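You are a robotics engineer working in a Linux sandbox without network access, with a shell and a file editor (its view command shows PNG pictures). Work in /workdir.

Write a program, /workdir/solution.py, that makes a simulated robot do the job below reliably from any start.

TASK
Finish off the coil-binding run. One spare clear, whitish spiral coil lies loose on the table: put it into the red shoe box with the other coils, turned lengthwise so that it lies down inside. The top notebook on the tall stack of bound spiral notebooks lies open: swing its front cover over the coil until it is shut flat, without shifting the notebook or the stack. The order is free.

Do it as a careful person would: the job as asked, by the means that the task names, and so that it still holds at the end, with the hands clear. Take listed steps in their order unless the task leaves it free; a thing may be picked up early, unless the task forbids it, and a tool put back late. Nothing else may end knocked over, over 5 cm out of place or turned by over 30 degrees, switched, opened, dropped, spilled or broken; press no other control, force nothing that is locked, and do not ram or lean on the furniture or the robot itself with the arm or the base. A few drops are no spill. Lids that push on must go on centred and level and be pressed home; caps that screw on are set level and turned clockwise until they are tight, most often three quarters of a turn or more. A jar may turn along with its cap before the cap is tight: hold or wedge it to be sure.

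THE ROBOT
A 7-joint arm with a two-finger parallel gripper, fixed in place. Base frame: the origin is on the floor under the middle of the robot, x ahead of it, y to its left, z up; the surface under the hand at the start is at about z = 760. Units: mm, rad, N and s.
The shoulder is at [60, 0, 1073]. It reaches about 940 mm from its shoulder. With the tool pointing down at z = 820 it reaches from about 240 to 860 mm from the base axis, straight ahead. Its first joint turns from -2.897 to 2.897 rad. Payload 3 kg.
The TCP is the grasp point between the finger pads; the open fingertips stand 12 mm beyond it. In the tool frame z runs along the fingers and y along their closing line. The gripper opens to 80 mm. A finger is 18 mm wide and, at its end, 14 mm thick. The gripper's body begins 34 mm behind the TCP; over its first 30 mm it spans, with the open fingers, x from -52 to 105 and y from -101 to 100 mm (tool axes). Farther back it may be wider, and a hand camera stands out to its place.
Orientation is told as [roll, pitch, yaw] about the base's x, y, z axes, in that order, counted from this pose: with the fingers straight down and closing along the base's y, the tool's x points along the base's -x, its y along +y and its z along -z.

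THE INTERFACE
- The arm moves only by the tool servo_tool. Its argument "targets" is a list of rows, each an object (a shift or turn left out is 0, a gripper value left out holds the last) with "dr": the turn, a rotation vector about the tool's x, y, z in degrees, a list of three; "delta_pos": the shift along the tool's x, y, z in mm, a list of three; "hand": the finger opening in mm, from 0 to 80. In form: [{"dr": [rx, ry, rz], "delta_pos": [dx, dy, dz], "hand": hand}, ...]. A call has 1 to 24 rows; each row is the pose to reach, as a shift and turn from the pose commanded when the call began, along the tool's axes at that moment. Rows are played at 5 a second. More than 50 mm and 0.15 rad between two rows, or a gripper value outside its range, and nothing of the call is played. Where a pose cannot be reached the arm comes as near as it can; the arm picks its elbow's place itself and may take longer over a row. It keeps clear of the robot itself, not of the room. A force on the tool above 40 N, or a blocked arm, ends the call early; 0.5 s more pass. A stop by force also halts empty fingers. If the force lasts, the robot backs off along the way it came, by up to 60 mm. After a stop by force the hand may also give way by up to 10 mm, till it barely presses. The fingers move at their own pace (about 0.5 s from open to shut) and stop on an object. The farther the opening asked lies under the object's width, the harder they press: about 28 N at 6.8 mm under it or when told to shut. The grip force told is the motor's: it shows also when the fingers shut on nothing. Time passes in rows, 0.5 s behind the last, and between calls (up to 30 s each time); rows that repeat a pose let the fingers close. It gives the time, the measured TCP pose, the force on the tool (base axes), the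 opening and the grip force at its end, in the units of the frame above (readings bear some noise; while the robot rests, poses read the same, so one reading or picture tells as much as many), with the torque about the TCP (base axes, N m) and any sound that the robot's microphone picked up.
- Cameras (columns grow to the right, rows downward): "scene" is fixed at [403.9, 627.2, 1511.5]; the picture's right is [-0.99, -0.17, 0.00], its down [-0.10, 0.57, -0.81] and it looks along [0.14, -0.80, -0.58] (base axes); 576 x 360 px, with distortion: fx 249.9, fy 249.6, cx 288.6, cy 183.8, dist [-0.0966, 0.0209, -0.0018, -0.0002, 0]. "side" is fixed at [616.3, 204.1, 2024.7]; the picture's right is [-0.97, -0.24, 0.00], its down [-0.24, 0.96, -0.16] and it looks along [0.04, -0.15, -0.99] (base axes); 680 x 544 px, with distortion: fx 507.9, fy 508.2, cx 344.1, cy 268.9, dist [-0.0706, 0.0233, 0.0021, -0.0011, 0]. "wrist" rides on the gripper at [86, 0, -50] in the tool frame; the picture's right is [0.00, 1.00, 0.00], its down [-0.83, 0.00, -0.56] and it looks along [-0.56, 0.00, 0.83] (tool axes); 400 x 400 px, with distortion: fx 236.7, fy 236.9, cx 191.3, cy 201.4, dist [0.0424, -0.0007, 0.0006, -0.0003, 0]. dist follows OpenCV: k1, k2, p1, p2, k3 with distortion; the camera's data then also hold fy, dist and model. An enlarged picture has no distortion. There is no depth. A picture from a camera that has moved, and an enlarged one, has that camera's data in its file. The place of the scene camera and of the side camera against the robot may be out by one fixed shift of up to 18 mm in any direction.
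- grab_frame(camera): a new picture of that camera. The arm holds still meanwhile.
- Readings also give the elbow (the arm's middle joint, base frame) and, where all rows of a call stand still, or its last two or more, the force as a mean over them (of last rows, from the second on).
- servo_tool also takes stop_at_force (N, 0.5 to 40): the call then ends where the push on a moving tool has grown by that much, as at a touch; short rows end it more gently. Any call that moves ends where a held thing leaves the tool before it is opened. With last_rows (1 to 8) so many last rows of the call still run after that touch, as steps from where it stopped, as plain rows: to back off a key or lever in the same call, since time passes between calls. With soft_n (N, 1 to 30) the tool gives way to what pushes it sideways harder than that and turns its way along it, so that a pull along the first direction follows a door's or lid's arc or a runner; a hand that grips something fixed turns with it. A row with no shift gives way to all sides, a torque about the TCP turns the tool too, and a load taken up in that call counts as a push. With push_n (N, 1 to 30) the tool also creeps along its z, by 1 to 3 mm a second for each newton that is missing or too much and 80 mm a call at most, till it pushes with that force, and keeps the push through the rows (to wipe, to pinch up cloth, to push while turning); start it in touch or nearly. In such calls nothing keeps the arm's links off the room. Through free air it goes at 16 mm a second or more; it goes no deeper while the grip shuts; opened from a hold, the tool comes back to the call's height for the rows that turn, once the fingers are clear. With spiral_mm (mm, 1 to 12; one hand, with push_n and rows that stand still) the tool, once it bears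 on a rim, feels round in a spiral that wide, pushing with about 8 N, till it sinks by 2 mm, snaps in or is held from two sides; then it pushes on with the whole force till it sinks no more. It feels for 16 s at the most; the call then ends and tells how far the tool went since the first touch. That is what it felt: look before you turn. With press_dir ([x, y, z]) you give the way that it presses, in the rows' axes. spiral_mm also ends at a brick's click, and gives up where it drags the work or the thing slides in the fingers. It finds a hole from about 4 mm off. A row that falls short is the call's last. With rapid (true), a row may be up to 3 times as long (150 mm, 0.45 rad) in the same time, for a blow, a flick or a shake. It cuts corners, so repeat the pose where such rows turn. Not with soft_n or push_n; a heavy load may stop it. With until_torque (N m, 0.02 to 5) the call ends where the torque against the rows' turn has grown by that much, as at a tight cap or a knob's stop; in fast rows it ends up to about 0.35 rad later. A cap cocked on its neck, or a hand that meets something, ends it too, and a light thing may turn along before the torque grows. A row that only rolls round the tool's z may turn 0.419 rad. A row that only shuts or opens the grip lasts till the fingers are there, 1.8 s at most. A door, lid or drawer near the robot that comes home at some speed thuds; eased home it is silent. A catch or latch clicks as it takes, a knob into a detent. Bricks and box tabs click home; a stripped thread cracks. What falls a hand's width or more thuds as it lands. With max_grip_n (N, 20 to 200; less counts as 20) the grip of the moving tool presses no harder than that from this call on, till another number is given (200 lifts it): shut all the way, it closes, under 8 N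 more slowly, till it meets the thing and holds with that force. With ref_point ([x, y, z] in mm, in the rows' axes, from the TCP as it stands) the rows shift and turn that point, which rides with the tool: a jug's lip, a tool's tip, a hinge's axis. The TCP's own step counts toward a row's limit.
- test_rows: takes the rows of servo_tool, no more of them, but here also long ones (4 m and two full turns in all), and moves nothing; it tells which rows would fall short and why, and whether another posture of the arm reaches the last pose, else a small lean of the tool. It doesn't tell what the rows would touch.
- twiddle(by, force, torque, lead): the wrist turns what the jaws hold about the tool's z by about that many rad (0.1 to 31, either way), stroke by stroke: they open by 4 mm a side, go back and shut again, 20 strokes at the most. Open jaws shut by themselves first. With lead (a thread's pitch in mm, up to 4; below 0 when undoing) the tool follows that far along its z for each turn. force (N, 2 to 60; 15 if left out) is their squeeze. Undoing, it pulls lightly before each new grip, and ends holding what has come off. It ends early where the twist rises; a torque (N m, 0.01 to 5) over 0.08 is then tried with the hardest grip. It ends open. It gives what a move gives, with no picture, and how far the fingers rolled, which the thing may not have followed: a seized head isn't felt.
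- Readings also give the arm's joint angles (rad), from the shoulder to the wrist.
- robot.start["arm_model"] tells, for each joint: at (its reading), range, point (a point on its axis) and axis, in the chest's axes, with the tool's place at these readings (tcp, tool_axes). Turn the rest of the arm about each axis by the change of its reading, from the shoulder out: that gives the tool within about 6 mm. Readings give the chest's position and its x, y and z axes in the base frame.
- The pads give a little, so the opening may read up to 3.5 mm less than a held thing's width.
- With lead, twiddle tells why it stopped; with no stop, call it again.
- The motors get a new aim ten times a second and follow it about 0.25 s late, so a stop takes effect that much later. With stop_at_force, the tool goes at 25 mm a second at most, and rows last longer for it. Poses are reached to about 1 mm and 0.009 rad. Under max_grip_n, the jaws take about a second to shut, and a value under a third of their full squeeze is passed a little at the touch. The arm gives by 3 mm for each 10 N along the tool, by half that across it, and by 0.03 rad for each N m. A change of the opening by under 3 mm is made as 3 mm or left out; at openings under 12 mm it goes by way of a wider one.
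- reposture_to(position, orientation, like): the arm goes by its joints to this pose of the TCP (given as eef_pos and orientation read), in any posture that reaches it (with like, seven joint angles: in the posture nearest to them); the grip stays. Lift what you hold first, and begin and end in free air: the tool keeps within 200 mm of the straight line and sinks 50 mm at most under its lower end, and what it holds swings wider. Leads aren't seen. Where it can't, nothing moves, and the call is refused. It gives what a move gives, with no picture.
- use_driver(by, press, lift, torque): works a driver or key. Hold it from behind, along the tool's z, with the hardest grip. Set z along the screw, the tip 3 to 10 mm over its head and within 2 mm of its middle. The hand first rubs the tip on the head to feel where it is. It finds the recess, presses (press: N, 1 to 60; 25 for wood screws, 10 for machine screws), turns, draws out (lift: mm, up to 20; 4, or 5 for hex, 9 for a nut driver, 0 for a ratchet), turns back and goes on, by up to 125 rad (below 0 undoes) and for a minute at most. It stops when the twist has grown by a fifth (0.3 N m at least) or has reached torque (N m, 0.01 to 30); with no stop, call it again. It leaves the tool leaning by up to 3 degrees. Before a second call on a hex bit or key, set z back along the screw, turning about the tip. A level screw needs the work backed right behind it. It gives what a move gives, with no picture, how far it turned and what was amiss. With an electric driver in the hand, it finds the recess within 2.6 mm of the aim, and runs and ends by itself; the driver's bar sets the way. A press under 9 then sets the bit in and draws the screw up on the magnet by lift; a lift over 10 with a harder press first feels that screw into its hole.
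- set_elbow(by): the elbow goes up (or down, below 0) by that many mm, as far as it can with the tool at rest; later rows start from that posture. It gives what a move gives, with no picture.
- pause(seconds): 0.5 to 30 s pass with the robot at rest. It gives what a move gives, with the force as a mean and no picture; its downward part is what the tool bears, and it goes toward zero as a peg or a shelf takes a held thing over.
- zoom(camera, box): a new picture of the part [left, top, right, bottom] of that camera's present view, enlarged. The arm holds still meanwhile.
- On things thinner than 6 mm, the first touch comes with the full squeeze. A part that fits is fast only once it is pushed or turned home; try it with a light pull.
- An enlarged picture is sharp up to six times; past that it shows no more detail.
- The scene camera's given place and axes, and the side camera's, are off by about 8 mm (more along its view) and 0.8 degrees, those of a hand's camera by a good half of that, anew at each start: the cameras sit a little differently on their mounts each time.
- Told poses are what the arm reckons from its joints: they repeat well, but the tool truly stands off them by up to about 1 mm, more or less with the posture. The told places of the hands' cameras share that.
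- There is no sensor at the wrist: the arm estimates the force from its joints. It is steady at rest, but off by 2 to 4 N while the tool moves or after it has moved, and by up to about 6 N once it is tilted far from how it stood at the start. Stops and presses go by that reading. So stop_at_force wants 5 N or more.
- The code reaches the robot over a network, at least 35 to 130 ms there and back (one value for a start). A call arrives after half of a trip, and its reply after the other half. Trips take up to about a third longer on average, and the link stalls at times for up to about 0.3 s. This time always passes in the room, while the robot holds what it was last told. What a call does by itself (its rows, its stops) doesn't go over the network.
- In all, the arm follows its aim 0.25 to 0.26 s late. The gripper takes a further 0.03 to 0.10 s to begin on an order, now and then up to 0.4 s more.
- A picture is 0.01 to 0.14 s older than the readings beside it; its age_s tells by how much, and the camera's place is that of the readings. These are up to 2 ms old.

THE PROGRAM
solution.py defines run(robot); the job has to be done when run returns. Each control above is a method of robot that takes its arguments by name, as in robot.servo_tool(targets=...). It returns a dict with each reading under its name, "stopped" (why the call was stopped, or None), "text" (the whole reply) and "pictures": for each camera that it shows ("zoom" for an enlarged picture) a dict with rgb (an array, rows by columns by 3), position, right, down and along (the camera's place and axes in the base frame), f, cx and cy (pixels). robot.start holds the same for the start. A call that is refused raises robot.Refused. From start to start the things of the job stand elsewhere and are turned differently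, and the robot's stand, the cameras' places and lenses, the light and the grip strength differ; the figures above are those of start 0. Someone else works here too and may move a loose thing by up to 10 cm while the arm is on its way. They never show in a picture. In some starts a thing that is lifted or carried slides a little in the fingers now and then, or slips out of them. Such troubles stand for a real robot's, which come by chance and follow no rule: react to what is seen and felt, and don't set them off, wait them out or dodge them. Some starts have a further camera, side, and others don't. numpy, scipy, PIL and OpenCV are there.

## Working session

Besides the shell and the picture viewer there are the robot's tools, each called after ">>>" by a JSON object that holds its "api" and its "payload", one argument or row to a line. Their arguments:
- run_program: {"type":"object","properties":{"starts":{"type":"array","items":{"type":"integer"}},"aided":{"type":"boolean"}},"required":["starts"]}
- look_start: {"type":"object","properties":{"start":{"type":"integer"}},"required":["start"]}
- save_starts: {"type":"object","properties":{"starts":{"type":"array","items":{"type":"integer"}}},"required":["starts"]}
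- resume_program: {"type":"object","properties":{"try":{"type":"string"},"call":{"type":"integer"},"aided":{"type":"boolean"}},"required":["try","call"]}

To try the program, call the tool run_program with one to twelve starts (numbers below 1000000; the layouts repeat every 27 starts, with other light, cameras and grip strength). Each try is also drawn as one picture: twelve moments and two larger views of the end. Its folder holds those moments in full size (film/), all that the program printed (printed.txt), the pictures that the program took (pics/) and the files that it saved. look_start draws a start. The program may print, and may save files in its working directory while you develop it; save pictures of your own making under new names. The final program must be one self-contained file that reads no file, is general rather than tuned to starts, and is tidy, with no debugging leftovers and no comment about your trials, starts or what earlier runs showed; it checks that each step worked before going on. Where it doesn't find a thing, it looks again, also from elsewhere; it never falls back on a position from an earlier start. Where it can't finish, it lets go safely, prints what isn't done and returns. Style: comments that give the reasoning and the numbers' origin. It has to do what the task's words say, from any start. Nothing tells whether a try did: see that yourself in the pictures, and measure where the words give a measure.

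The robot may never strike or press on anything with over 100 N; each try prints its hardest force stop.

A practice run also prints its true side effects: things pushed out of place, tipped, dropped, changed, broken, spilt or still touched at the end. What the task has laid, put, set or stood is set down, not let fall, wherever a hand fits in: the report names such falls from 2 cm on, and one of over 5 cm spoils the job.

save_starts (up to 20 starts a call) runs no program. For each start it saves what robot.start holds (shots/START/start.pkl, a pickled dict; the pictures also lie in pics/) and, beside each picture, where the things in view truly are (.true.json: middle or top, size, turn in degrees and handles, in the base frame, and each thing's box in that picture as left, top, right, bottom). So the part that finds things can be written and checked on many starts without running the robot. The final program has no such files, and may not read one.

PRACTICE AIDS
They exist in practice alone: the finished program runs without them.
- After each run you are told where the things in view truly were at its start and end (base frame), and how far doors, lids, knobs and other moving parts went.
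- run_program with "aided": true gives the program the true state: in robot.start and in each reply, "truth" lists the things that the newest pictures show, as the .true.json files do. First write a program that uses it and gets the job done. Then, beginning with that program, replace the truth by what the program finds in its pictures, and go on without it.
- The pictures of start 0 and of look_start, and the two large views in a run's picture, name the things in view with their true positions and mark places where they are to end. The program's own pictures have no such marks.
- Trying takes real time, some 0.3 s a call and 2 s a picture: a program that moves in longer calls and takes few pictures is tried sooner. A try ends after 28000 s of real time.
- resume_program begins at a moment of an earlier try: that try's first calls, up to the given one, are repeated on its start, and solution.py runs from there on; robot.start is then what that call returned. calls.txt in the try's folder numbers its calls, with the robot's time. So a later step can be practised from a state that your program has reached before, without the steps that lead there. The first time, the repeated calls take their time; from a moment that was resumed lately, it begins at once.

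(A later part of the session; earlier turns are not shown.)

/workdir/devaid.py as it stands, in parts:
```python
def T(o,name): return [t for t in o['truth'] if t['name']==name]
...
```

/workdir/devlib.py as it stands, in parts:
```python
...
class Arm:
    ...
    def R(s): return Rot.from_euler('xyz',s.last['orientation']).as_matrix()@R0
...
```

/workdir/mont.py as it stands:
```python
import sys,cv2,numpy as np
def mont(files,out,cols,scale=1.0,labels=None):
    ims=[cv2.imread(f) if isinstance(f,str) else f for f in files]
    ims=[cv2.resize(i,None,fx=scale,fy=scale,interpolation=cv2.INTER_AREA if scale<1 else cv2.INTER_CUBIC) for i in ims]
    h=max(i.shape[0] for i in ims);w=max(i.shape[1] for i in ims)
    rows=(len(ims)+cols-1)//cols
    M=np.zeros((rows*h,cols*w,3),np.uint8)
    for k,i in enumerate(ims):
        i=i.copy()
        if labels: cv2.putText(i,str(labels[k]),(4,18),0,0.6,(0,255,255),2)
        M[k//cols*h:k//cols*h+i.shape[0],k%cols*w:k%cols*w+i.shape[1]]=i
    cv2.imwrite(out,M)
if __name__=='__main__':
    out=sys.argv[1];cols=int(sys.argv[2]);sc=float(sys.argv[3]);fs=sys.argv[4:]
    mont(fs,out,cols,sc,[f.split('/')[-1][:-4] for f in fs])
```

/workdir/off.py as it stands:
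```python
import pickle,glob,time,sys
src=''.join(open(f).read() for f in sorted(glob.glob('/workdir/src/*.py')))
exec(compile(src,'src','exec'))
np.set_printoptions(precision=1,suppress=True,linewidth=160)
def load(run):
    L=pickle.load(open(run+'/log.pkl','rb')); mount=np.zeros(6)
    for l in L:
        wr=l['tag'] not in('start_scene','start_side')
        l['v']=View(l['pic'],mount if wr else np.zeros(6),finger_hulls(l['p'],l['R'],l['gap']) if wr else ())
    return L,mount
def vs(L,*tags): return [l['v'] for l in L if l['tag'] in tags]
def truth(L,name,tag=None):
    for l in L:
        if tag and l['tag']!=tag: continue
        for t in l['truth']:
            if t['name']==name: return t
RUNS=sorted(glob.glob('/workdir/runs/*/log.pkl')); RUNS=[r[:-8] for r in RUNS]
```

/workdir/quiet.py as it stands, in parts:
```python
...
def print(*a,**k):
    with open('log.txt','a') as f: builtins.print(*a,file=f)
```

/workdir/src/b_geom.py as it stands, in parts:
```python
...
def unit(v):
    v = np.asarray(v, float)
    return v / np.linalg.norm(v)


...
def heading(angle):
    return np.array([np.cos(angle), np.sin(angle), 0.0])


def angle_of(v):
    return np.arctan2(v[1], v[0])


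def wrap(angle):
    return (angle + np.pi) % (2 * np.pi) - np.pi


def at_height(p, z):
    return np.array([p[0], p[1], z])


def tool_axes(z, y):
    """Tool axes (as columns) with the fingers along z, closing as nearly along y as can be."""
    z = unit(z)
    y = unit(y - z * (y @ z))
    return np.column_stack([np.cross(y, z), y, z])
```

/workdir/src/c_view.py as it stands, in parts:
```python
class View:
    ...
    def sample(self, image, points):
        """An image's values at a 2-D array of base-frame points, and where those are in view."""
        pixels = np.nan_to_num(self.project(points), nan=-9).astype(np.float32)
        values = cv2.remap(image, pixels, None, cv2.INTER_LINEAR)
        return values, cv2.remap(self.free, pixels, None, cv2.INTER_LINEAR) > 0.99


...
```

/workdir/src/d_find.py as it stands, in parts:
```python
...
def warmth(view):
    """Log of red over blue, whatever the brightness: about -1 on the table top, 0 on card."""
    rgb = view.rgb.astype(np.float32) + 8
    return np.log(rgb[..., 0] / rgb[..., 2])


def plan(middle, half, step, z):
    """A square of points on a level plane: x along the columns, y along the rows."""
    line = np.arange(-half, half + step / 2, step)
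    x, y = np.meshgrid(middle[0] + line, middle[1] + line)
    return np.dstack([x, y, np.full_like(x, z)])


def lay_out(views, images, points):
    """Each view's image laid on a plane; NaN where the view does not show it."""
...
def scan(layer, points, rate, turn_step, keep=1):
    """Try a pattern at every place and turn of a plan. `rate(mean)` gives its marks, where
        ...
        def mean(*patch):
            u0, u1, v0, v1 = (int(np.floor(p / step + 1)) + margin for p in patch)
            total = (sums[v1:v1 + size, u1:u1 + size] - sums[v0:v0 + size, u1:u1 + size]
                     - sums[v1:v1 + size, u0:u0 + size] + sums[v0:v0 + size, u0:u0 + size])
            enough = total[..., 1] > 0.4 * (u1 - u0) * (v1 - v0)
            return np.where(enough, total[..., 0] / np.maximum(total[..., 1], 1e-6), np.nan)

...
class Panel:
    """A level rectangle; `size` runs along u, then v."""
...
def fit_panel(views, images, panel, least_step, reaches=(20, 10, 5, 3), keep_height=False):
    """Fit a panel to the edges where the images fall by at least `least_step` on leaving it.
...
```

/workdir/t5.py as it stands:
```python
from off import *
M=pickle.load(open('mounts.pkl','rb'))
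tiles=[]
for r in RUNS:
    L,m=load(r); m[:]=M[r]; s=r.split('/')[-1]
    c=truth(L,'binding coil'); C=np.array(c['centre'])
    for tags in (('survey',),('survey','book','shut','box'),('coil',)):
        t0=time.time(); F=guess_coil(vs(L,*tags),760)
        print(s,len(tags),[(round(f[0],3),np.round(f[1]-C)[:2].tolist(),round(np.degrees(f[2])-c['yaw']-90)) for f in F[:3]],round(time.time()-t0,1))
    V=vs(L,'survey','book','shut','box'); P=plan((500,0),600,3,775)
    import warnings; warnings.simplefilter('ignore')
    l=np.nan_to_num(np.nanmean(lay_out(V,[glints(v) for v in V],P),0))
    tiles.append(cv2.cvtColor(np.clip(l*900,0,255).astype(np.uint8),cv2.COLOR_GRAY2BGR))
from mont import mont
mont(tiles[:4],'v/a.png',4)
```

```bash
cd /workdir && cat > src/e_coil.py <<'EOF'
COIL_LENGTH, COIL_RADIUS, COIL_PITCH = 287.0, 13.9, 9.69  # radius to the middle of the wire
COIL_HALF = 15.0                                          # half its outer width


def glints(view):
    """How far narrow things stand out in red, where the ground around them is blue."""
    rgb = np.log(cv2.GaussianBlur(view.rgb.astype(np.float32), (0, 0), 0.7) + 12)
    ground = cv2.morphologyEx(rgb, cv2.MORPH_OPEN, np.ones((13, 13)))
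    on_blue = np.clip((ground[..., 2] - ground[..., 0] - 0.15) / 0.15, 0, 1)
    return np.minimum(rgb[..., 0] - ground[..., 0], 0.6) * on_blue


def guess_coil(views, table, middle=(150, 0), half=900):
    """Places on the table where a band of the coil's size is full of glints."""
    points = plan(middle, half, 4, table + COIL_HALF)
    layers = lay_out(views, [glints(v) for v in views], points)
    count = np.isfinite(layers).sum(0)
    layer = np.where(count > 0, np.nansum(layers, 0) / np.maximum(count, 1), np.nan)

    def rate(mean):
        band = np.min([mean(u, u + 70, v, v + 12) for u in (-140, -70, 0, 70) for v in (-12, 0)], 0)
        return band - np.fmax(mean(-140, 140, 22, 38), mean(-140, 140, -38, -22))

    return scan(layer, points, rate, 3, keep=4)
EOF
python3 t5.py 2>&1 | head -40
```

```text
007_start0 1 [(0.391, [-1.0, -4.0], 1), (0.33, [-265.0, -956.0], 1), (0.206, [-53.0, 404.0], 10)] 1.6
007_start0 4 [(0.341, [-1.0, -4.0], 1), (0.33, [-265.0, -956.0], 1), (0.206, [-53.0, 404.0], 10)] 1.6
007_start0 1 [(0.378, [-1.0, 0.0], 1), (0.13, [-45.0, 396.0], 10), (0.097, [199.0, 96.0], 1)] 1.6
007_start12 1 [(0.452, [-6.0, -3.0], 1), (0.198, [198.0, -91.0], 1), (0.173, [246.0, 329.0], 10)] 1.8
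007_start12 4 [(0.352, [-2.0, 5.0], 1), (0.173, [246.0, 329.0], 10), (0.058, [246.0, 485.0], -14)] 1.8
007_start12 1 [(0.369, [-6.0, -3.0], 1), (0.181, [150.0, -115.0], 1), (0.084, [290.0, 265.0], 1)] 1.7
008_start1 1 [(0.422, [-1.0, 10.0], 1), (0.333, [-269.0, -962.0], 1), (0.216, [199.0, 270.0], -86)] 1.5
008_start1 4 [(0.393, [-1.0, 2.0], 1), (0.332, [-269.0, -962.0], 1), (0.181, [-53.0, 402.0], 10)] 1.8
008_start1 1 [(0.396, [215.0, -282.0], 88), (0.382, [-1.0, -6.0], 1), (0.192, [191.0, 26.0], 1)] 1.7
008_start10 1 [(0.445, [-1.0, 6.0], 1), (0.34, [-265.0, -966.0], 1), (0.21, [195.0, 270.0], -86)] 1.4
008_start10 4 [(0.34, [-265.0, -966.0], 1), (0.34, [-1.0, 10.0], 1), (0.205, [-53.0, 406.0], 10)] 1.8
008_start10 1 [(0.377, [3.0, -6.0], 1), (0.151, [195.0, 34.0], 1), (0.051, [207.0, -274.0], -89)] 1.7
008_start19 1 [(0.449, [-1.0, 4.0], 1), (0.292, [-265.0, -956.0], 1), (0.253, [215.0, -1192.0], 1)] 1.7
008_start19 4 [(0.354, [-1.0, -4.0], 1), (0.292, [-265.0, -956.0], 1), (0.15, [167.0, 288.0], -86)] 1.6
008_start19 1 [(0.343, [3.0, -4.0], 1), (0.164, [-41.0, 400.0], 10), (0.136, [191.0, 76.0], -2)] 1.4
008_start2 1 [(0.431, [-1.0, 12.0], 1), (0.268, [-269.0, -960.0], 1), (0.205, [195.0, 88.0], -2)] 1.3
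008_start2 4 [(0.369, [-1.0, -12.0], 1), (0.268, [-269.0, -964.0], 1), (0.128, [-65.0, -1080.0], 4)] 1.7
008_start2 1 [(0.357, [3.0, 4.0], 1), (0.12, [191.0, 36.0], 1), (0.112, [-45.0, 392.0], 10)] 1.6
008_start3 1 [(0.381, [3.0, 2.0], 1), (0.377, [-265.0, -958.0], 1), (0.116, [55.0, -962.0], 4)] 1.6
008_start3 4 [(0.377, [-265.0, -958.0], 1), (0.327, [-1.0, -10.0], 1), (0.115, [55.0, -962.0], 4)] 1.3
008_start3 1 [(0.377, [3.0, 2.0], 1), (0.158, [-45.0, 414.0], 10), (0.082, [199.0, 94.0], -2)] 1.4
008_start4 1 [(0.45, [-1.0, -2.0], 1), (0.22, [-53.0, 402.0], 10), (0.181, [203.0, 282.0], -89)] 1.2
008_start4 4 [(0.22, [-53.0, 402.0], 10), (0.208, [-5.0, -10.0], 1), (0.123, [195.0, 286.0], -86)] 1.1
008_start4 1 [(0.263, [-5.0, 10.0], 1), (0.13, [-45.0, 394.0], 10), (0.086, [191.0, 34.0], 1)] 1.2
008_start5 1 [(0.435, [2.0, -2.0], 1), (0.185, [298.0, 262.0], 7), (0.156, [198.0, -90.0], 1)] 2.4
008_start5 4 [(0.351, [2.0, 2.0], 1), (0.186, [298.0, 262.0], 7), (0.079, [206.0, -70.0], 1)] 1.8
008_start5 1 [(0.372, [-2.0, -6.0], 1), (0.157, [166.0, -110.0], 1), (0.137, [258.0, 318.0], 10)] 2.2
008_start7 1 [(0.411, [-1.0, -10.0], -2), (0.295, [-269.0, -970.0], 1), (0.197, [-53.0, 398.0], 10)] 1.6
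008_start7 4 [(0.336, [-1.0, -2.0], 1), (0.298, [-269.0, -966.0], 1), (0.197, [-53.0, 398.0], 10)] 1.0
008_start7 1 [(0.394, [3.0, -2.0], 1), (0.166, [-45.0, 390.0], 10), (0.134, [191.0, 26.0], 1)] 1.2
```

```bash
cd /workdir && cat >> src/e_coil.py <<'EOF'


class Coil:
    """A straight coil; `match` tells how clearly pictures showed its turns there."""

    def __init__(self, middle, direction, match=0.0):
        self.middle, self.direction, self.match = np.array(middle, float), unit(direction), match

    def ends(self):
        return self.middle + np.outer((-0.5, 0.5), self.direction * COIL_LENGTH)


def winding(view, image, coil, along):
    """Brightness on the coil's surface, weighed against a right-handed helix of its pitch.
    Gives for each place `along` it (ten to a turn) a complex number whose angle is the helix's
    roll, and the share of that ring which is in view."""
    around = np.linspace(0, 2 * np.pi, 20, endpoint=False)
    x, y, z = tool_axes(coil.direction, np.array([0.01, 0.02, 1.0])).T
    ring = COIL_RADIUS * (np.outer(np.cos(around), x) + np.outer(np.sin(around), y))
    values, seen = view.sample(image, coil.middle + along[:, None, None] * z + ring)
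    seen = ndimage.minimum_filter1d(seen, 11, axis=0)
    ripple = np.clip(values - ndimage.uniform_filter1d(values, 10, axis=0), -0.2, 0.2) / 0.2 * seen
    helix = np.exp(1j * (2 * np.pi * along[:, None] / COIL_PITCH - around))
    return (ripple * helix).mean(1), seen.mean(1)


def fit_coil(views, coil, ways, reach=12):
    """Shift each end of a coil along the directions `ways` (the first by up to `reach`) until
    its turns match the pictures best, then slide it lengthwise to where the turns end."""
    images = [np.log(v.rgb[..., 0].astype(np.float32) + 12) for v in views]
    along = np.arange(-COIL_LENGTH / 2 - 70, COIL_LENGTH / 2 + 70, COIL_PITCH / 10)
    inner = np.abs(along) < COIL_LENGTH / 2

    def moved(shifts):
        ends = coil.ends() + np.reshape(shifts, (-1, 2)).T @ np.array(ways)
        return Coil(ends.mean(0), ends[1] - ends[0])

    def mismatch(shifts):
        trial = moved(shifts)
        return -sum(abs(winding(v, i, trial, along[inner])[0].sum()) for v, i in zip(views, images))

    steps = np.arange(-reach, reach + 1, 6.0)
    start = min((np.r_[a, b, np.zeros(2 * len(ways) - 2)] for a in steps for b in steps), key=mismatch)
    simplex = start + np.r_[[0 * start], 3 * np.eye(len(start))]
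    coil = moved(optimize.minimize(mismatch, start, method="Nelder-Mead", options={
        "initial_simplex": simplex, "xatol": 0.3, "fatol": 0.05}).x)

    agreement, shown = np.zeros(len(along)), np.zeros(len(along))
    for view, image in zip(views, images):
        signal, seen = winding(view, image, coil, along)
        agreement += np.real(signal * np.exp(-1j * np.angle(signal[inner].sum())))
        shown += seen
    if (shown[inner] > 0.3).sum() < 60:
        return coil
    level = agreement[inner].sum() / shown[inner].sum()
    # Each place votes for being coil by how far it exceeds 40 % of the coil's own level.
    votes = np.convolve(agreement - 0.4 * level * shown, np.ones(inner.sum()), "same")
    votes -= 1e-3 * level * np.abs(along) + 1e3 * (np.abs(along) > 70)
    slide = along[votes.argmax()]
    thirds = np.array_split(np.flatnonzero((np.abs(along - slide) < COIL_LENGTH / 2) & (shown > 0.3)), 3)
    match = min(agreement[part].sum() / max(shown[part].sum(), 1) for part in thirds)
    return Coil(coil.middle + slide * coil.direction, coil.direction, match)
EOF
cat > t7.py <<'EOF'
from off import *
M=pickle.load(open('mounts.pkl','rb'))
rng=np.random.default_rng(0)
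for r in RUNS:
    L,m=load(r); m[:]=M[r]; s=r.split('/')[-1]
    c=truth(L,'binding coil'); C=np.array(c['centre']); d=heading(np.radians(c['yaw']+90)); n=np.cross(UP,d)
    out=[]
    for tags in (('survey',),('coil',),('coilzoom',),('hover1',),('hover2',),('gripped',)):
        t0=time.time(); g=Coil(C+n*rng.uniform(-8,8)+d*rng.uniform(-20,20),heading(angle_of(d)+rng.uniform(-.03,.03)))
        f=fit_coil(vs(L,*tags),g,[n]); e=f.middle-C
        out.append('%s %.2f (%.1f %.1f %.1f)'%(tags[0][:2]+tags[0][-1],f.match,e@n,e@d,np.degrees(wrap(angle_of(f.direction)-angle_of(d)))))
    print(s[4:],' '.join(out),round(time.time()-t0,1))
    V=vs(L,'survey'); print('     cands',[round(fit_coil(V,Coil(f[1],heading(f[2])),[heading(f[2]+np.pi/2)]).match,3) for f in guess_coil(V,760)],
       'moved',[round(fit_coil(vs(L,t),Coil(C+n*k,d),[n]).match,3) for t in('hover1','hover2') for k in(-50,30,60)])
EOF
python3 t7.py
```

```text
start0 suy 0.18 (-0.2 3.1 0.4) col 0.35 (-0.1 3.5 0.5) com 0.34 (-0.3 4.0 0.5) ho1 0.40 (-0.4 2.6 0.8) ho2 0.35 (1.2 1.4 0.1) grd 0.21 (-1.1 0.6 1.1) 0.0
     cands [np.float64(0.182), np.float64(0.0), np.float64(0.004), np.float64(0.001)] moved [np.float64(-0.001), np.float64(0.068), np.float64(0.011), np.float64(0.008), np.float64(0.045), np.float64(0.003)]
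start12 suy 0.26 (2.3 -1.5 0.2) col 0.35 (1.4 0.7 0.3) com 0.36 (1.2 -0.1 0.3) ho1 0.40 (0.8 0.3 0.3) ho2 0.37 (0.5 0.1 0.5) grd 0.36 (1.0 4.6 -0.3) 0.0
     cands [np.float64(0.261), np.float64(0.009), np.float64(0.002), np.float64(0.001)] moved [np.float64(0.002), np.float64(0.091), np.float64(0.012), np.float64(0.004), np.float64(0.041), np.float64(0.002)]
start1 suy 0.22 (0.6 1.7 0.0) col 0.37 (0.3 2.5 0.3) com 0.35 (0.3 2.9 0.3) ho1 0.39 (0.1 2.3 0.8) ho2 0.35 (0.3 1.4 0.6) grd 0.31 (0.0 6.0 0.3) 0.0
     cands [np.float64(0.221), np.float64(0.001), np.float64(0.003), np.float64(0.006)] moved [np.float64(0.002), np.float64(0.093), np.float64(0.012), np.float64(0.007), np.float64(0.063), np.float64(0.005)]
start10 suy 0.13 (0.4 1.2 0.0) col 0.36 (0.2 1.5 0.3) com 0.36 (0.2 2.2 0.4) ho1 0.41 (0.1 1.3 0.5) ho2 0.37 (0.9 -0.1 0.5) grd 0.34 (0.3 -1.0 0.7) 0.0
     cands [np.float64(0.134), np.float64(-0.0), np.float64(0.0), np.float64(0.004)] moved [np.float64(-0.005), np.float64(0.102), np.float64(0.009), np.float64(0.002), np.float64(0.046), np.float64(0.001)]
start19 suy 0.07 (-0.2 1.4 0.0) col 0.30 (-1.8 1.6 0.1) com 0.34 (-1.2 2.0 0.1) ho1 0.40 (-1.4 2.8 0.4) ho2 0.31 (-1.3 -0.6 0.4) grd 0.32 (-0.8 -4.1 -0.7) 0.0
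     cands [np.float64(0.075), np.float64(0.0), np.float64(0.004), np.float64(0.001)] moved [np.float64(0.007), np.float64(0.096), np.float64(0.015), np.float64(0.003), np.float64(0.039), np.float64(0.008)]
start2 suy 0.22 (0.7 1.0 0.1) col 0.35 (0.1 -0.5 0.3) com 0.32 (-0.2 2.1 0.3) ho1 0.37 (-0.3 -0.2 0.4) ho2 0.35 (-1.0 0.1 0.6) grd 0.31 (0.1 5.1 0.1) 0.0
     cands [np.float64(0.217), np.float64(0.001), np.float64(0.003), np.float64(0.003)] moved [np.float64(0.008), np.float64(0.066), np.float64(0.008), np.float64(0.005), np.float64(0.034), np.float64(0.005)]
start3 suy 0.14 (-0.9 -0.7 -0.3) col 0.30 (-0.5 0.7 0.2) com 0.34 (-0.4 1.2 0.3) ho1 0.39 (-1.3 -1.2 0.2) ho2 0.31 (-2.6 -3.1 0.2) grd 0.24 (-2.5 -1.2 0.1) 0.0
     cands [np.float64(0.144), np.float64(0.0), np.float64(0.001), np.float64(0.002)] moved [np.float64(0.005), np.float64(0.071), np.float64(0.004), np.float64(0.009), np.float64(0.053), np.float64(0.013)]
start4 suy 0.16 (1.5 1.3 0.1) col 0.36 (0.8 1.2 0.3) com 0.35 (1.1 2.1 0.4) ho1 0.40 (-0.5 0.8 0.5) ho2 0.36 (0.7 -0.7 0.3) grd 0.30 (0.9 12.6 0.2) 0.0
     cands [np.float64(0.155), np.float64(0.006), np.float64(0.001), np.float64(0.004)] moved [np.float64(0.005), np.float64(0.096), np.float64(0.002), np.float64(0.013), np.float64(0.047), np.float64(0.001)]
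start5 suy 0.25 (-1.1 -0.4 -0.1) col 0.36 (-2.0 0.2 0.3) com 0.37 (-2.0 1.1 0.3) ho1 0.40 (-1.9 -1.6 0.5) ho2 0.38 (-1.2 -0.7 0.2) grd 0.35 (-1.2 1.7 0.3) 0.0
     cands [np.float64(0.251), np.float64(0.0), np.float64(-0.0), np.float64(-0.0)] moved [np.float64(-0.01), np.float64(0.101), np.float64(0.007), np.float64(0.007), np.float64(0.055), np.float64(0.012)]
start7 suy 0.14 (0.3 -1.6 0.0) col 0.36 (0.2 -0.8 0.3) com 0.37 (0.2 0.1 0.3) ho1 0.38 (-0.0 -0.9 0.4) ho2 0.38 (0.1 -2.4 0.2) grd 0.29 (-1.0 4.1 0.9) 0.0
     cands [np.float64(0.143), np.float64(0.0), np.float64(0.009), np.float64(0.001)] moved [np.float64(0.003), np.float64(0.086), np.float64(0.007), np.float64(0.006), np.float64(0.036), np.float64(0.004)]
```

```bash
cd /workdir && python3 -c "import matplotlib; print(matplotlib.__version__)"; cat > t8.py <<'EOF'
from off import *
M=pickle.load(open('mounts.pkl','rb'))
rng=np.random.default_rng(0)
img=np.full((1000,1500,3),255,np.uint8)
for k,r in enumerate(RUNS):
    L,m=load(r); m[:]=M[r]; s=r.split('/')[-1]
    out=[]
    for j,l in enumerate([l for l in L if l['tag'] in('gripped','lifted','mid','high','above','in')]):
        tau=np.radians(9); p,R=l['p'],l['R']
        g=Coil(p+R@[102*np.cos(tau),0,9+102*np.sin(tau)],R@[np.cos(tau),0,np.sin(tau)])
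        f=fit_coil([l['v']],g,[R[:,2],R[:,1]])
        mid=R.T@(f.middle-p); d=R.T@f.direction; at0=mid-d*mid[0]/d[0]
        tr=[R.T@(np.array(t['centre'])-p) for t in l['truth'] if t['name']=='binding coil']
        out.append('   %s %.2f mid %s at0 %s pitch %.1f truth %s'%(l['tag'],f.match,mid,at0[1:],np.degrees(np.arcsin(d[2])),tr[0] if tr else ''))
        along=np.arange(-200,100,COIL_PITCH/10)
        c=Coil(f.middle+f.direction*((g.middle-f.middle)@f.direction),f.direction)
        sig,seen=winding(l['v'],np.log(l['v'].rgb[...,0].astype(np.float32)+12),c,along)
        a=ndimage.uniform_filter1d(np.real(sig*np.exp(-1j*np.angle(sig.sum()))),10)
        x0,y0=(k%3)*500,(k//3)*250+200
        cv2.polylines(img,[np.c_[x0+(along+200)*1.6,y0-a*350].astype(np.int32)],False,tuple(int(x) for x in rng.integers(0,220,3)))
        cv2.polylines(img,[np.c_[x0+(along+200)*1.6,y0-seen*180].astype(np.int32)],False,(200,200,200))
        cv2.line(img,(x0,y0),(x0+480,y0),(0,0,0)); cv2.line(img,(x0+90,y0),(x0+90,y0-180),(0,0,255))
    print(s); print('\n'.join(out[:6:2] if k>2 else out))
cv2.imwrite('v/a.png',img)
EOF
python3 t8.py
```

```text
007_start0
   gripped 0.32 mid [96.6 -0.5 22. ] at0 [0.4 7. ] pitch 8.8 truth [100.1  -1.   24.7]
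   lifted 0.13 mid [100.4   0.2  27. ] at0 [0.2 7. ] pitch 11.3 truth [100.3  -1.3  24.9]
   mid 0.15 mid [100.4   1.1  24.2] at0 [1.1 7.4] pitch 9.5 truth [100.4  -0.8  24.2]
   high 0.20 mid [99.5  1.7 23.8] at0 [1.6 7.5] pitch 9.3 truth [100.5  -0.9  23.6]
   above 0.25 mid [105.2   1.4  23.1] at0 [1.4 7. ] pitch 8.7 truth [100.   -0.4  23.7]
   in 0.24 mid [103.3   1.3  20.5] at0 [0.9 7.5] pitch 7.2 truth [100.6  -0.8  21.7]
007_start12
   gripped 0.36 mid [101.4   0.7  25.4] at0 [0.9 9.1] pitch 9.2 truth [100.2  -0.8  24.4]
   lifted 0.30 mid [143.4   0.2  32.7] at0 [0.1 8.1] pitch 9.7 truth [100.5  -0.4  24.1]
   mid 0.23 mid [117.6   0.6  27.9] at0 [0.9 8.6] pitch 9.3 truth [101.1  -0.2  24.8]
   high 0.26 mid [104.3  -0.2  26.3] at0 [0.8 9.7] pitch 9.1 truth [100.7  -0.1  25. ]
   above 0.33 mid [101.4   0.3  26.1] at0 [0.6 9.9] pitch 9.0 truth [100.4  -0.2  24.9]
   in 0.22 mid [102.4   0.8  20.1] at0 [0.6 9.2] pitch 6.1 truth [101.2   0.2  19.9]
008_start1
   gripped 0.34 mid [99.5  0.2 22.9] at0 [0.3 7.7] pitch 8.7 truth [100.5  -1.1  24.4]
   lifted 0.20 mid [138.9   0.1  28. ] at0 [-0.  10.6] pitch 7.2 truth [100.8  -0.6  24.5]
   mid 0.14 mid [89.9  1.4 23.8] at0 [1.5 8.9] pitch 9.4 truth [100.3  -0.1  24.3]
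   high 0.26 mid [100.4   1.4  24.4] at0 [1.5 8.3] pitch 9.1 truth [100.2   0.3  23.9]
   above 0.28 mid [100.4   1.4  24.7] at0 [1.6 8.7] pitch 9.1 truth [100.2   0.3  24.3]
   in 0.23 mid [100.4   2.4  23.4] at0 [1.7 8.7] pitch 8.3 truth [100.8  -0.1  22.5]
008_start10
   gripped 0.33 mid [104.3   0.2  23.3] at0 [0.8 7.1] pitch 8.8 truth [100.6  -0.2  24.3]
   mid 0.06 mid [80.3  0.1 20.4] at0 [0.6 7.8] pitch 8.9 truth [100.9  -1.2  25.2]
   above 0.29 mid [106.2   0.1  24.1] at0 [0.8 7.7] pitch 8.8 truth [101.   -0.4  24.8]
008_start19
   gripped 0.32 mid [102.3  -1.   29.8] at0 [-1.1 10.9] pitch 10.4 truth [100.7  -1.   25.4]
   mid 0.20 mid [169.   -0.1  41.8] at0 [-0.  10.4] pitch 10.5 truth [100.6  -0.8  25.2]
   above 0.26 mid [104.2   1.2  30.6] at0 [ 0.4 11.3] pitch 10.5 truth [100.   -0.3  26.3]
008_start2
   gripped 0.35 mid [95.6  0.3 25.5] at0 [0.4 9.6] pitch 9.4 truth [100.9   0.3  25. ]
   mid 0.18 mid [92.8 -0.6 27. ] at0 [-2.1 10.7] pitch 10.0 truth [102.2  -0.6  25. ]
   above 0.17 mid [94.7 -1.3 25.1] at0 [-2.  10.2] pitch 9.0 truth [101.    0.   25.9]
008_start3
   gripped 0.29 mid [100.4  -1.6  31.6] at0 [-2.  12.2] pitch 10.9 truth [100.8   0.3  25.4]
   mid 0.12 mid [114.7   0.2  31. ] at0 [-1.2  9. ] pitch 10.8 truth [100.7   0.1  26.3]
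   above 0.19 mid [105.2  -0.2  33.2] at0 [-0.4 10.6] pitch 12.1 truth [100.4   0.5  30.7]
008_start4
   gripped 0.31 mid [89.9  0.9 22.7] at0 [0.6 8. ] pitch 9.3 truth [100.9  -0.4  24.2]
   mid 0.22 mid [119.3   1.9  37.4] at0 [2.5 9.8] pitch 13.0 truth [99.1  0.6 32.8]
   above 0.31 mid [104.2   2.7  32.4] at0 [1.7 9. ] pitch 12.7 truth [98.6  0.6 33.5]
008_start5
   gripped 0.35 mid [101.4  -1.2  26.1] at0 [-1.1  8.5] pitch 9.9 truth [102.4  -0.2  24.8]
   mid 0.31 mid [130.1  -0.7  30.4] at0 [0.  8.6] pitch 9.5 truth [102.7  -0.4  25.5]
   above 0.33 mid [100.4   0.3  29.3] at0 [0.1 8.2] pitch 11.9 truth [100.9   1.2  30.4]
008_start7
   gripped 0.35 mid [99.5 -0.4 24.7] at0 [-0.1  8.4] pitch 9.3 truth [100.6  -0.4  25.7]
   mid 0.18 mid [109.    0.3  26.7] at0 [-0.8  9.5] pitch 8.9 truth [100.6  -0.6  26.3]
   above 0.31 mid [102.3  -0.4  25.5] at0 [0.2 8.5] pitch 9.4 truth [100.7  -0.2  25.6]Traceback (most recent call last):
  File "<string>", line 1, in <module>
    import matplotlib; print(matplotlib.__version__)
    ^^^^^^^^^^^^^^^^^
ModuleNotFoundError: No module named 'matplotlib'
```

View /workdir/v/a.png

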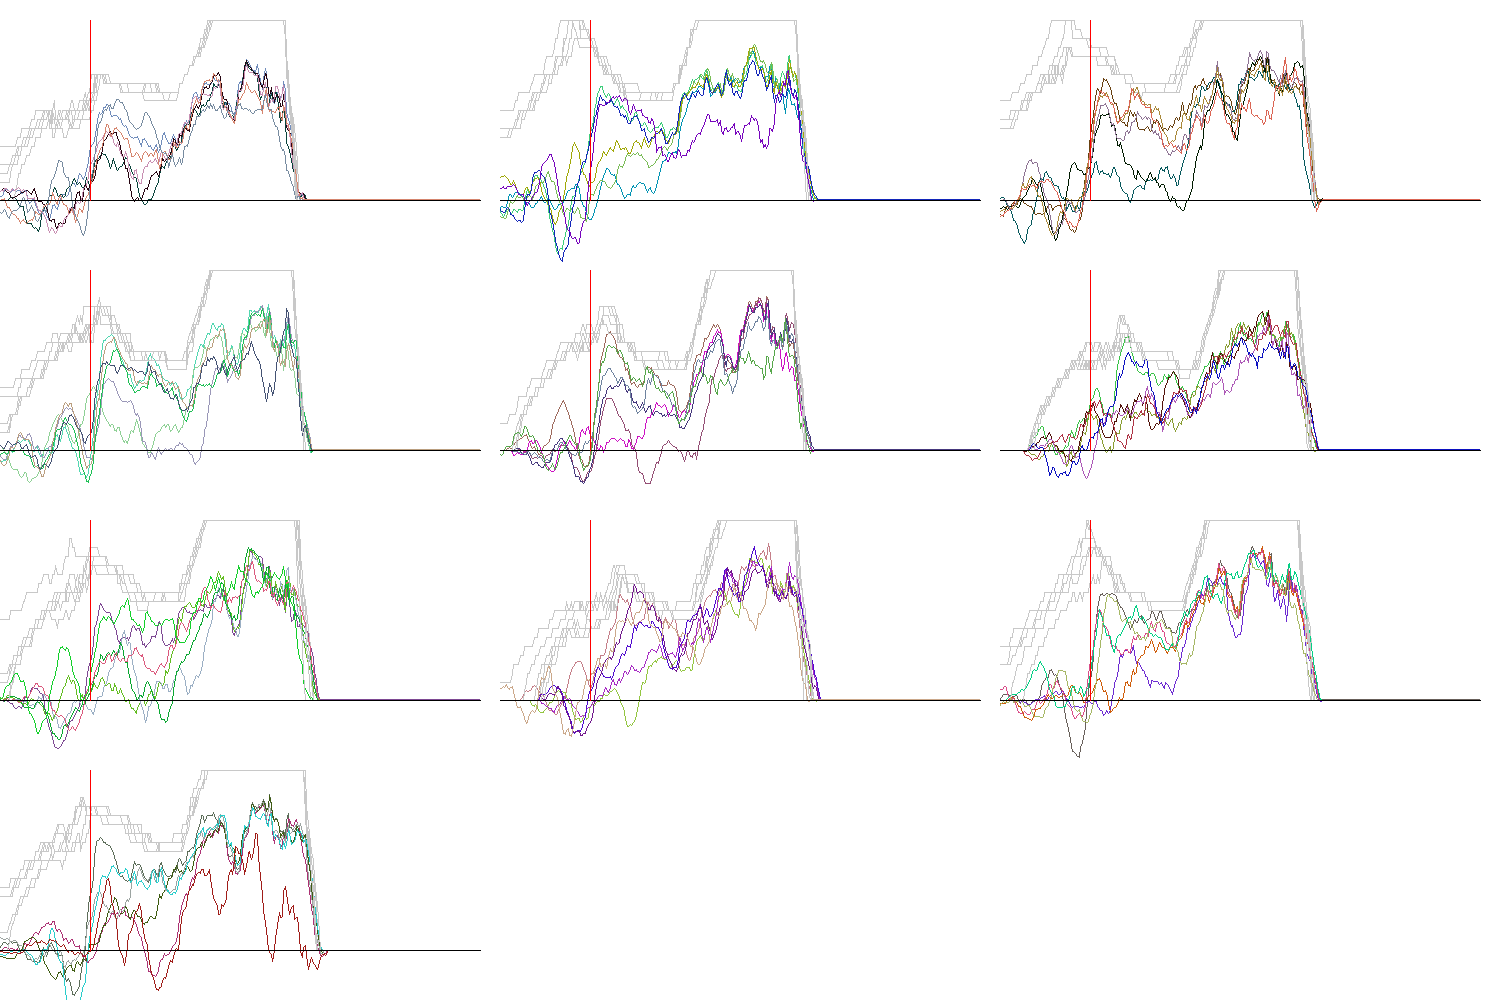

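```bash
cd /workdir && cat > src/f_box.py <<'EOF'
BOX = (315.0, 185.0)  # the shoe box's rim, outside
BOX_HEIGHT, BOX_WALL = 112.0, 3.0


def cardness(view):
    """0 on the box's bare inside and rim, falling towards both its red outside and the table."""
    return -np.minimum(np.abs(warmth(view) - 0.2), 0.9)


def guess_box(views, table):
    """Places at rim height where a frame of bare card of the box's size has table around it."""
    points = plan((150, 0), 900, 6, table + BOX_HEIGHT)
    layers = lay_out(views, [cardness(v) for v in views], points)
    a, b = BOX[0] / 2, BOX[1] / 2

    def frame(mean, near, far):
        return np.array([mean(a + near, a + far, -b, b), mean(-a - far, -a - near, -b, b),
                         mean(-a, a, b + near, b + far), mean(-a, a, -b - far, -b - near)])

    def rate(mean):
        steps = frame(mean, -21, -3) - frame(mean, 3, 21)
        return np.sort(np.nan_to_num(steps), 0)[:3].mean(0)

    return scan(np.fmin.reduce(layers), points, rate, 4, keep=3)
EOF
cat > t9.py <<'EOF'
from off import *
M=pickle.load(open('mounts.pkl','rb'))
def err(p,a,b): return np.round(p-np.r_[b['centre'][:2],872],1).tolist(),round(np.degrees(wrap(2*(a-np.radians(b['yaw']+90)))/2),1)
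for r in RUNS:
    L,m=load(r); m[:]=M[r]; s=r.split('/')[-1]
    b=truth(L,'shoe box'); print(s)
    for tags in (('survey',),('box',)):
        t0=time.time(); V=vs(L,*tags); F=guess_box(V,760)
        P,sh=fit_panel(V,[cardness(v) for v in V],Panel(F[0][1],F[0][2],BOX),0.2)
        print('   ',tags,[round(f[0],2) for f in F],err(F[0][1],F[0][2],b),err(P.middle,P.angle,b),np.round(sh,2).tolist(),round(time.time()-t0,1))
    for tags in (('high',),('above',),('out',),('final',)):
        V=vs(L,*tags)
        Q,sh=fit_panel(V,[cardness(v) for v in V],Panel(at_height(P.middle,872),P.angle,BOX),0.2,(10,5,3),True)
        print('   ',tags,err(Q.middle,Q.angle,b),np.round(sh,2).tolist(),end='')
    print()
EOF
python3 t9.py
```

```text
007_start0
    ('survey',) [0.52, 0.32, 0.21] ([-7.0, 1.0, 0.0], np.float64(0.0)) ([-19.8, 7.4, 4.0], np.float64(-0.4)) [0.97, 0.39, 0.94, 0.0] 0.6
    ('box',) [0.66, 0.16, 0.15] ([5.0, 1.0, 0.0], np.float64(0.0)) ([0.3, 2.1, 2.5], np.float64(-0.4)) [1.0, 1.0, 1.0, 1.0] 0.6
    ('high',) ([-0.8, 3.2, 0.0], np.float64(-0.4)) [0.96, 0.78, nan, nan]    ('above',) ([-0.9, 3.2, 0.0], np.float64(-0.5)) [0.92, 0.9, nan, nan]    ('out',) ([-0.6, 3.0, 0.0], np.float64(-0.4)) [1.0, 1.0, nan, nan]    ('final',) ([0.1, 2.2, 0.0], np.float64(-0.2)) [1.0, 1.0, 1.0, 1.0]
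007_start12
    ('survey',) [0.29, 0.15, 0.14] ([-2.0, 5.0, 0.0], np.float64(3.0)) ([-2.0, 5.9, 7.8], np.float64(0.5)) [0.94, 1.0, nan, 0.77] 0.6
    ('box',) [0.62, 0.16, 0.14] ([-2.0, -1.0, 0.0], np.float64(-1.0)) ([-1.9, 0.6, 2.1], np.float64(0.3)) [1.0, 1.0, 1.0, 1.0] 0.6
    ('high',) ([-1.0, 1.3, 0.0], np.float64(0.3)) [1.0, 0.82, nan, nan]    ('above',) ([-1.7, 0.7, 0.0], np.float64(0.2)) [1.0, 0.87, nan, nan]    ('out',) ([-1.2, 1.0, 0.0], np.float64(0.2)) [1.0, 1.0, nan, nan]    ('final',) ([-1.7, 0.8, 0.0], np.float64(0.4)) [1.0, 1.0, 1.0, 1.0]
008_start1
    ('survey',) [0.49, 0.27, 0.17] ([1.0, 0.0, 0.0], np.float64(2.0)) ([-1.0, 1.7, 2.0], np.float64(0.1)) [1.0, 0.59, 0.97, 1.0] 0.5
    ('box',) [0.43, 0.14, 0.13] ([1.0, 0.0, 0.0], np.float64(2.0)) ([-0.6, 1.2, 0.8], np.float64(0.1)) [1.0, 0.96, 0.41, 1.0] 0.5
    ('high',) ([-0.4, 1.1, 0.0], np.float64(-0.1)) [1.0, 0.85, nan, nan]    ('above',) ([0.0, 1.4, 0.0], np.float64(-0.0)) [0.62, 0.75, nan, nan]    ('out',) ([-0.4, 1.3, 0.0], np.float64(-0.0)) [1.0, 1.0, nan, nan]    ('final',) ([-0.3, 1.4, 0.0], np.float64(0.1)) [1.0, 0.95, 0.32, 1.0]
008_start10
    ('survey',) [0.52, 0.33, 0.16] ([2.0, 1.0, 0.0], np.float64(1.0)) ([-1.6, 0.6, 5.7], np.float64(0.1)) [0.26, 0.62, 1.0, 0.9] 0.6
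    ('box',) [0.56, 0.17, 0.15] ([2.0, 1.0, 0.0], np.float64(1.0)) ([-0.3, 0.4, 2.0], np.float64(0.1)) [0.4, 1.0, 1.0, 0.96] 0.6
    ('high',) ([0.0, 1.0, 0.0], np.float64(-0.1)) [1.0, 0.67, nan, nan]    ('above',) ([0.1, 0.1, 0.0], np.float64(0.3)) [0.79, 0.84, nan, nan]    ('out',) ([-0.1, 0.4, 0.0], np.float64(-0.0)) [0.96, 1.0, nan, nan]    ('final',) ([-0.6, 0.1, 0.0], np.float64(-0.1)) [0.38, 0.97, 1.0, 0.97]
008_start19
    ('survey',) [0.29, 0.23, 0.17] ([-5.0, 1.0, 0.0], np.float64(2.0)) ([1.4, -0.4, -1.3], np.float64(0.4)) [1.0, 0.63, nan, 0.91] 0.5
    ('box',) [0.26, 0.15, 0.1] ([-5.0, 1.0, 0.0], np.float64(2.0)) ([0.2, 0.1, -0.7], np.float64(0.4)) [1.0, 0.87, 0.0, 1.0] 0.5
    ('high',) ([-1.0, 0.4, 0.0], np.float64(0.2)) [0.93, 0.69, nan, nan]    ('above',) ([-1.4, -0.3, 0.0], np.float64(0.1)) [0.67, 0.8, nan, nan]    ('out',) ([-1.5, -0.2, 0.0], np.float64(0.2)) [1.0, 1.0, nan, nan]    ('final',) ([-0.2, -0.1, 0.0], np.float64(0.2)) [1.0, 0.87, 0.0, 1.0]
008_start2
    ('survey',) [0.37, 0.32, 0.24] ([1.0, 1.0, 0.0], np.float64(1.0)) ([-0.3, -0.0, 2.8], np.float64(-0.2)) [1.0, 0.85, 1.0, 0.69] 0.6
    ('box',) [0.53, 0.2, 0.13] ([1.0, 1.0, 0.0], np.float64(1.0)) ([-0.3, -1.1, 0.6], np.float64(-0.2)) [0.68, 0.76, 1.0, 1.0] 0.6
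    ('high',) ([-0.7, -1.9, 0.0], np.float64(-0.3)) [nan, 0.52, 0.97, nan]    ('above',) ([-0.9, -1.8, 0.0], np.float64(-0.3)) [nan, 0.6, 0.73, nan]    ('out',) ([0.3, -1.5, 0.0], np.float64(-0.0)) [nan, 0.88, 1.0, nan]    ('final',) ([0.5, -0.9, 0.0], np.float64(-0.0)) [0.62, 0.7, 1.0, 1.0]
008_start3
    ('survey',) [0.44, 0.32, 0.17] ([0.0, 0.0, 0.0], np.float64(1.0)) ([-0.7, 1.2, 4.8], np.float64(-0.5)) [1.0, 0.94, nan, 0.62] 0.5
    ('box',) [0.42, 0.24, 0.17] ([0.0, 0.0, 0.0], np.float64(1.0)) ([-0.3, -0.9, 2.6], np.float64(-0.2)) [1.0, 0.8, 0.0, 1.0] 0.5
    ('high',) ([1.0, -0.6, 0.0], np.float64(-0.4)) [0.97, 0.82, nan, nan]    ('above',) ([-0.0, -1.1, 0.0], np.float64(-0.2)) [1.0, 0.94, nan, nan]    ('out',) ([-0.8, -1.0, 0.0], np.float64(-0.0)) [1.0, 1.0, nan, nan]    ('final',) ([-0.4, -1.2, 0.0], np.float64(-0.1)) [1.0, 0.8, 0.0, 1.0]
008_start4
    ('survey',) [0.48, 0.33, 0.19] ([4.0, 3.0, 0.0], np.float64(0.0)) ([-0.6, 1.1, 4.2], np.float64(0.1)) [0.94, 0.97, 0.74, 0.98] 0.6
    ('box',) [0.53, 0.26, 0.19] ([-2.0, 3.0, 0.0], np.float64(0.0)) ([-2.3, -0.0, 4.6], np.float64(-0.1)) [1.0, 0.88, 0.81, 1.0] 0.6
    ('high',) ([-1.7, 1.2, 0.0], np.float64(-0.1)) [0.97, 0.73, nan, nan]    ('above',) ([-1.8, 0.4, 0.0], np.float64(-0.2)) [1.0, 0.87, nan, nan]    ('out',) ([-2.1, 1.0, 0.0], np.float64(-0.1)) [1.0, 1.0, nan, nan]    ('final',) ([-1.0, -0.0, 0.0], np.float64(0.1)) [1.0, 0.82, 0.71, 1.0]
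008_start5
    ('survey',) [0.37, 0.15, 0.13] ([5.0, 4.0, 0.0], np.float64(-2.0)) ([2.1, 3.6, 9.6], np.float64(0.2)) [0.65, 1.0, nan, 0.95] 0.5
    ('box',) [0.64, 0.16, 0.14] ([-1.0, -2.0, 0.0], np.float64(2.0)) ([0.3, -1.9, 3.7], np.float64(0.2)) [1.0, 1.0, 0.97, 1.0] 0.5
    ('high',) ([1.2, -0.6, 0.0], np.float64(0.5)) [0.97, 0.7, nan, nan]    ('above',) ([1.9, -0.1, 0.0], np.float64(0.1)) [0.86, 0.91, nan, nan]    ('out',) ([1.6, -0.3, 0.0], np.float64(0.4)) [1.0, 1.0, nan, nan]    ('final',) ([0.2, -0.9, 0.0], np.float64(0.4)) [1.0, 1.0, 1.0, 1.0]
008_start7
    ('survey',) [0.44, 0.32, 0.19] ([-2.0, -2.0, 0.0], np.float64(2.0)) ([-0.3, -1.1, 5.9], np.float64(-0.3)) [0.7, 0.85, 0.65, 1.0] 0.6
    ('box',) [0.51, 0.24, 0.17] ([-2.0, -2.0, 0.0], np.float64(2.0)) ([-0.7, -2.4, 3.7], np.float64(-0.4)) [1.0, 0.75, 0.6, 1.0] 0.6
    ('high',) ([-0.5, -0.6, 0.0], np.float64(-0.4)) [0.97, 0.76, nan, nan]    ('above',) ([-0.2, -0.7, 0.0], np.float64(-0.5)) [0.86, 0.88, nan, nan]    ('out',) ([-0.0, -0.3, 0.0], np.float64(-0.5)) [1.0, 1.0, nan, nan]    ('final',) ([0.6, -1.8, 0.0], np.float64(-0.4)) [1.0, 0.72, 0.56, 1.0]
```

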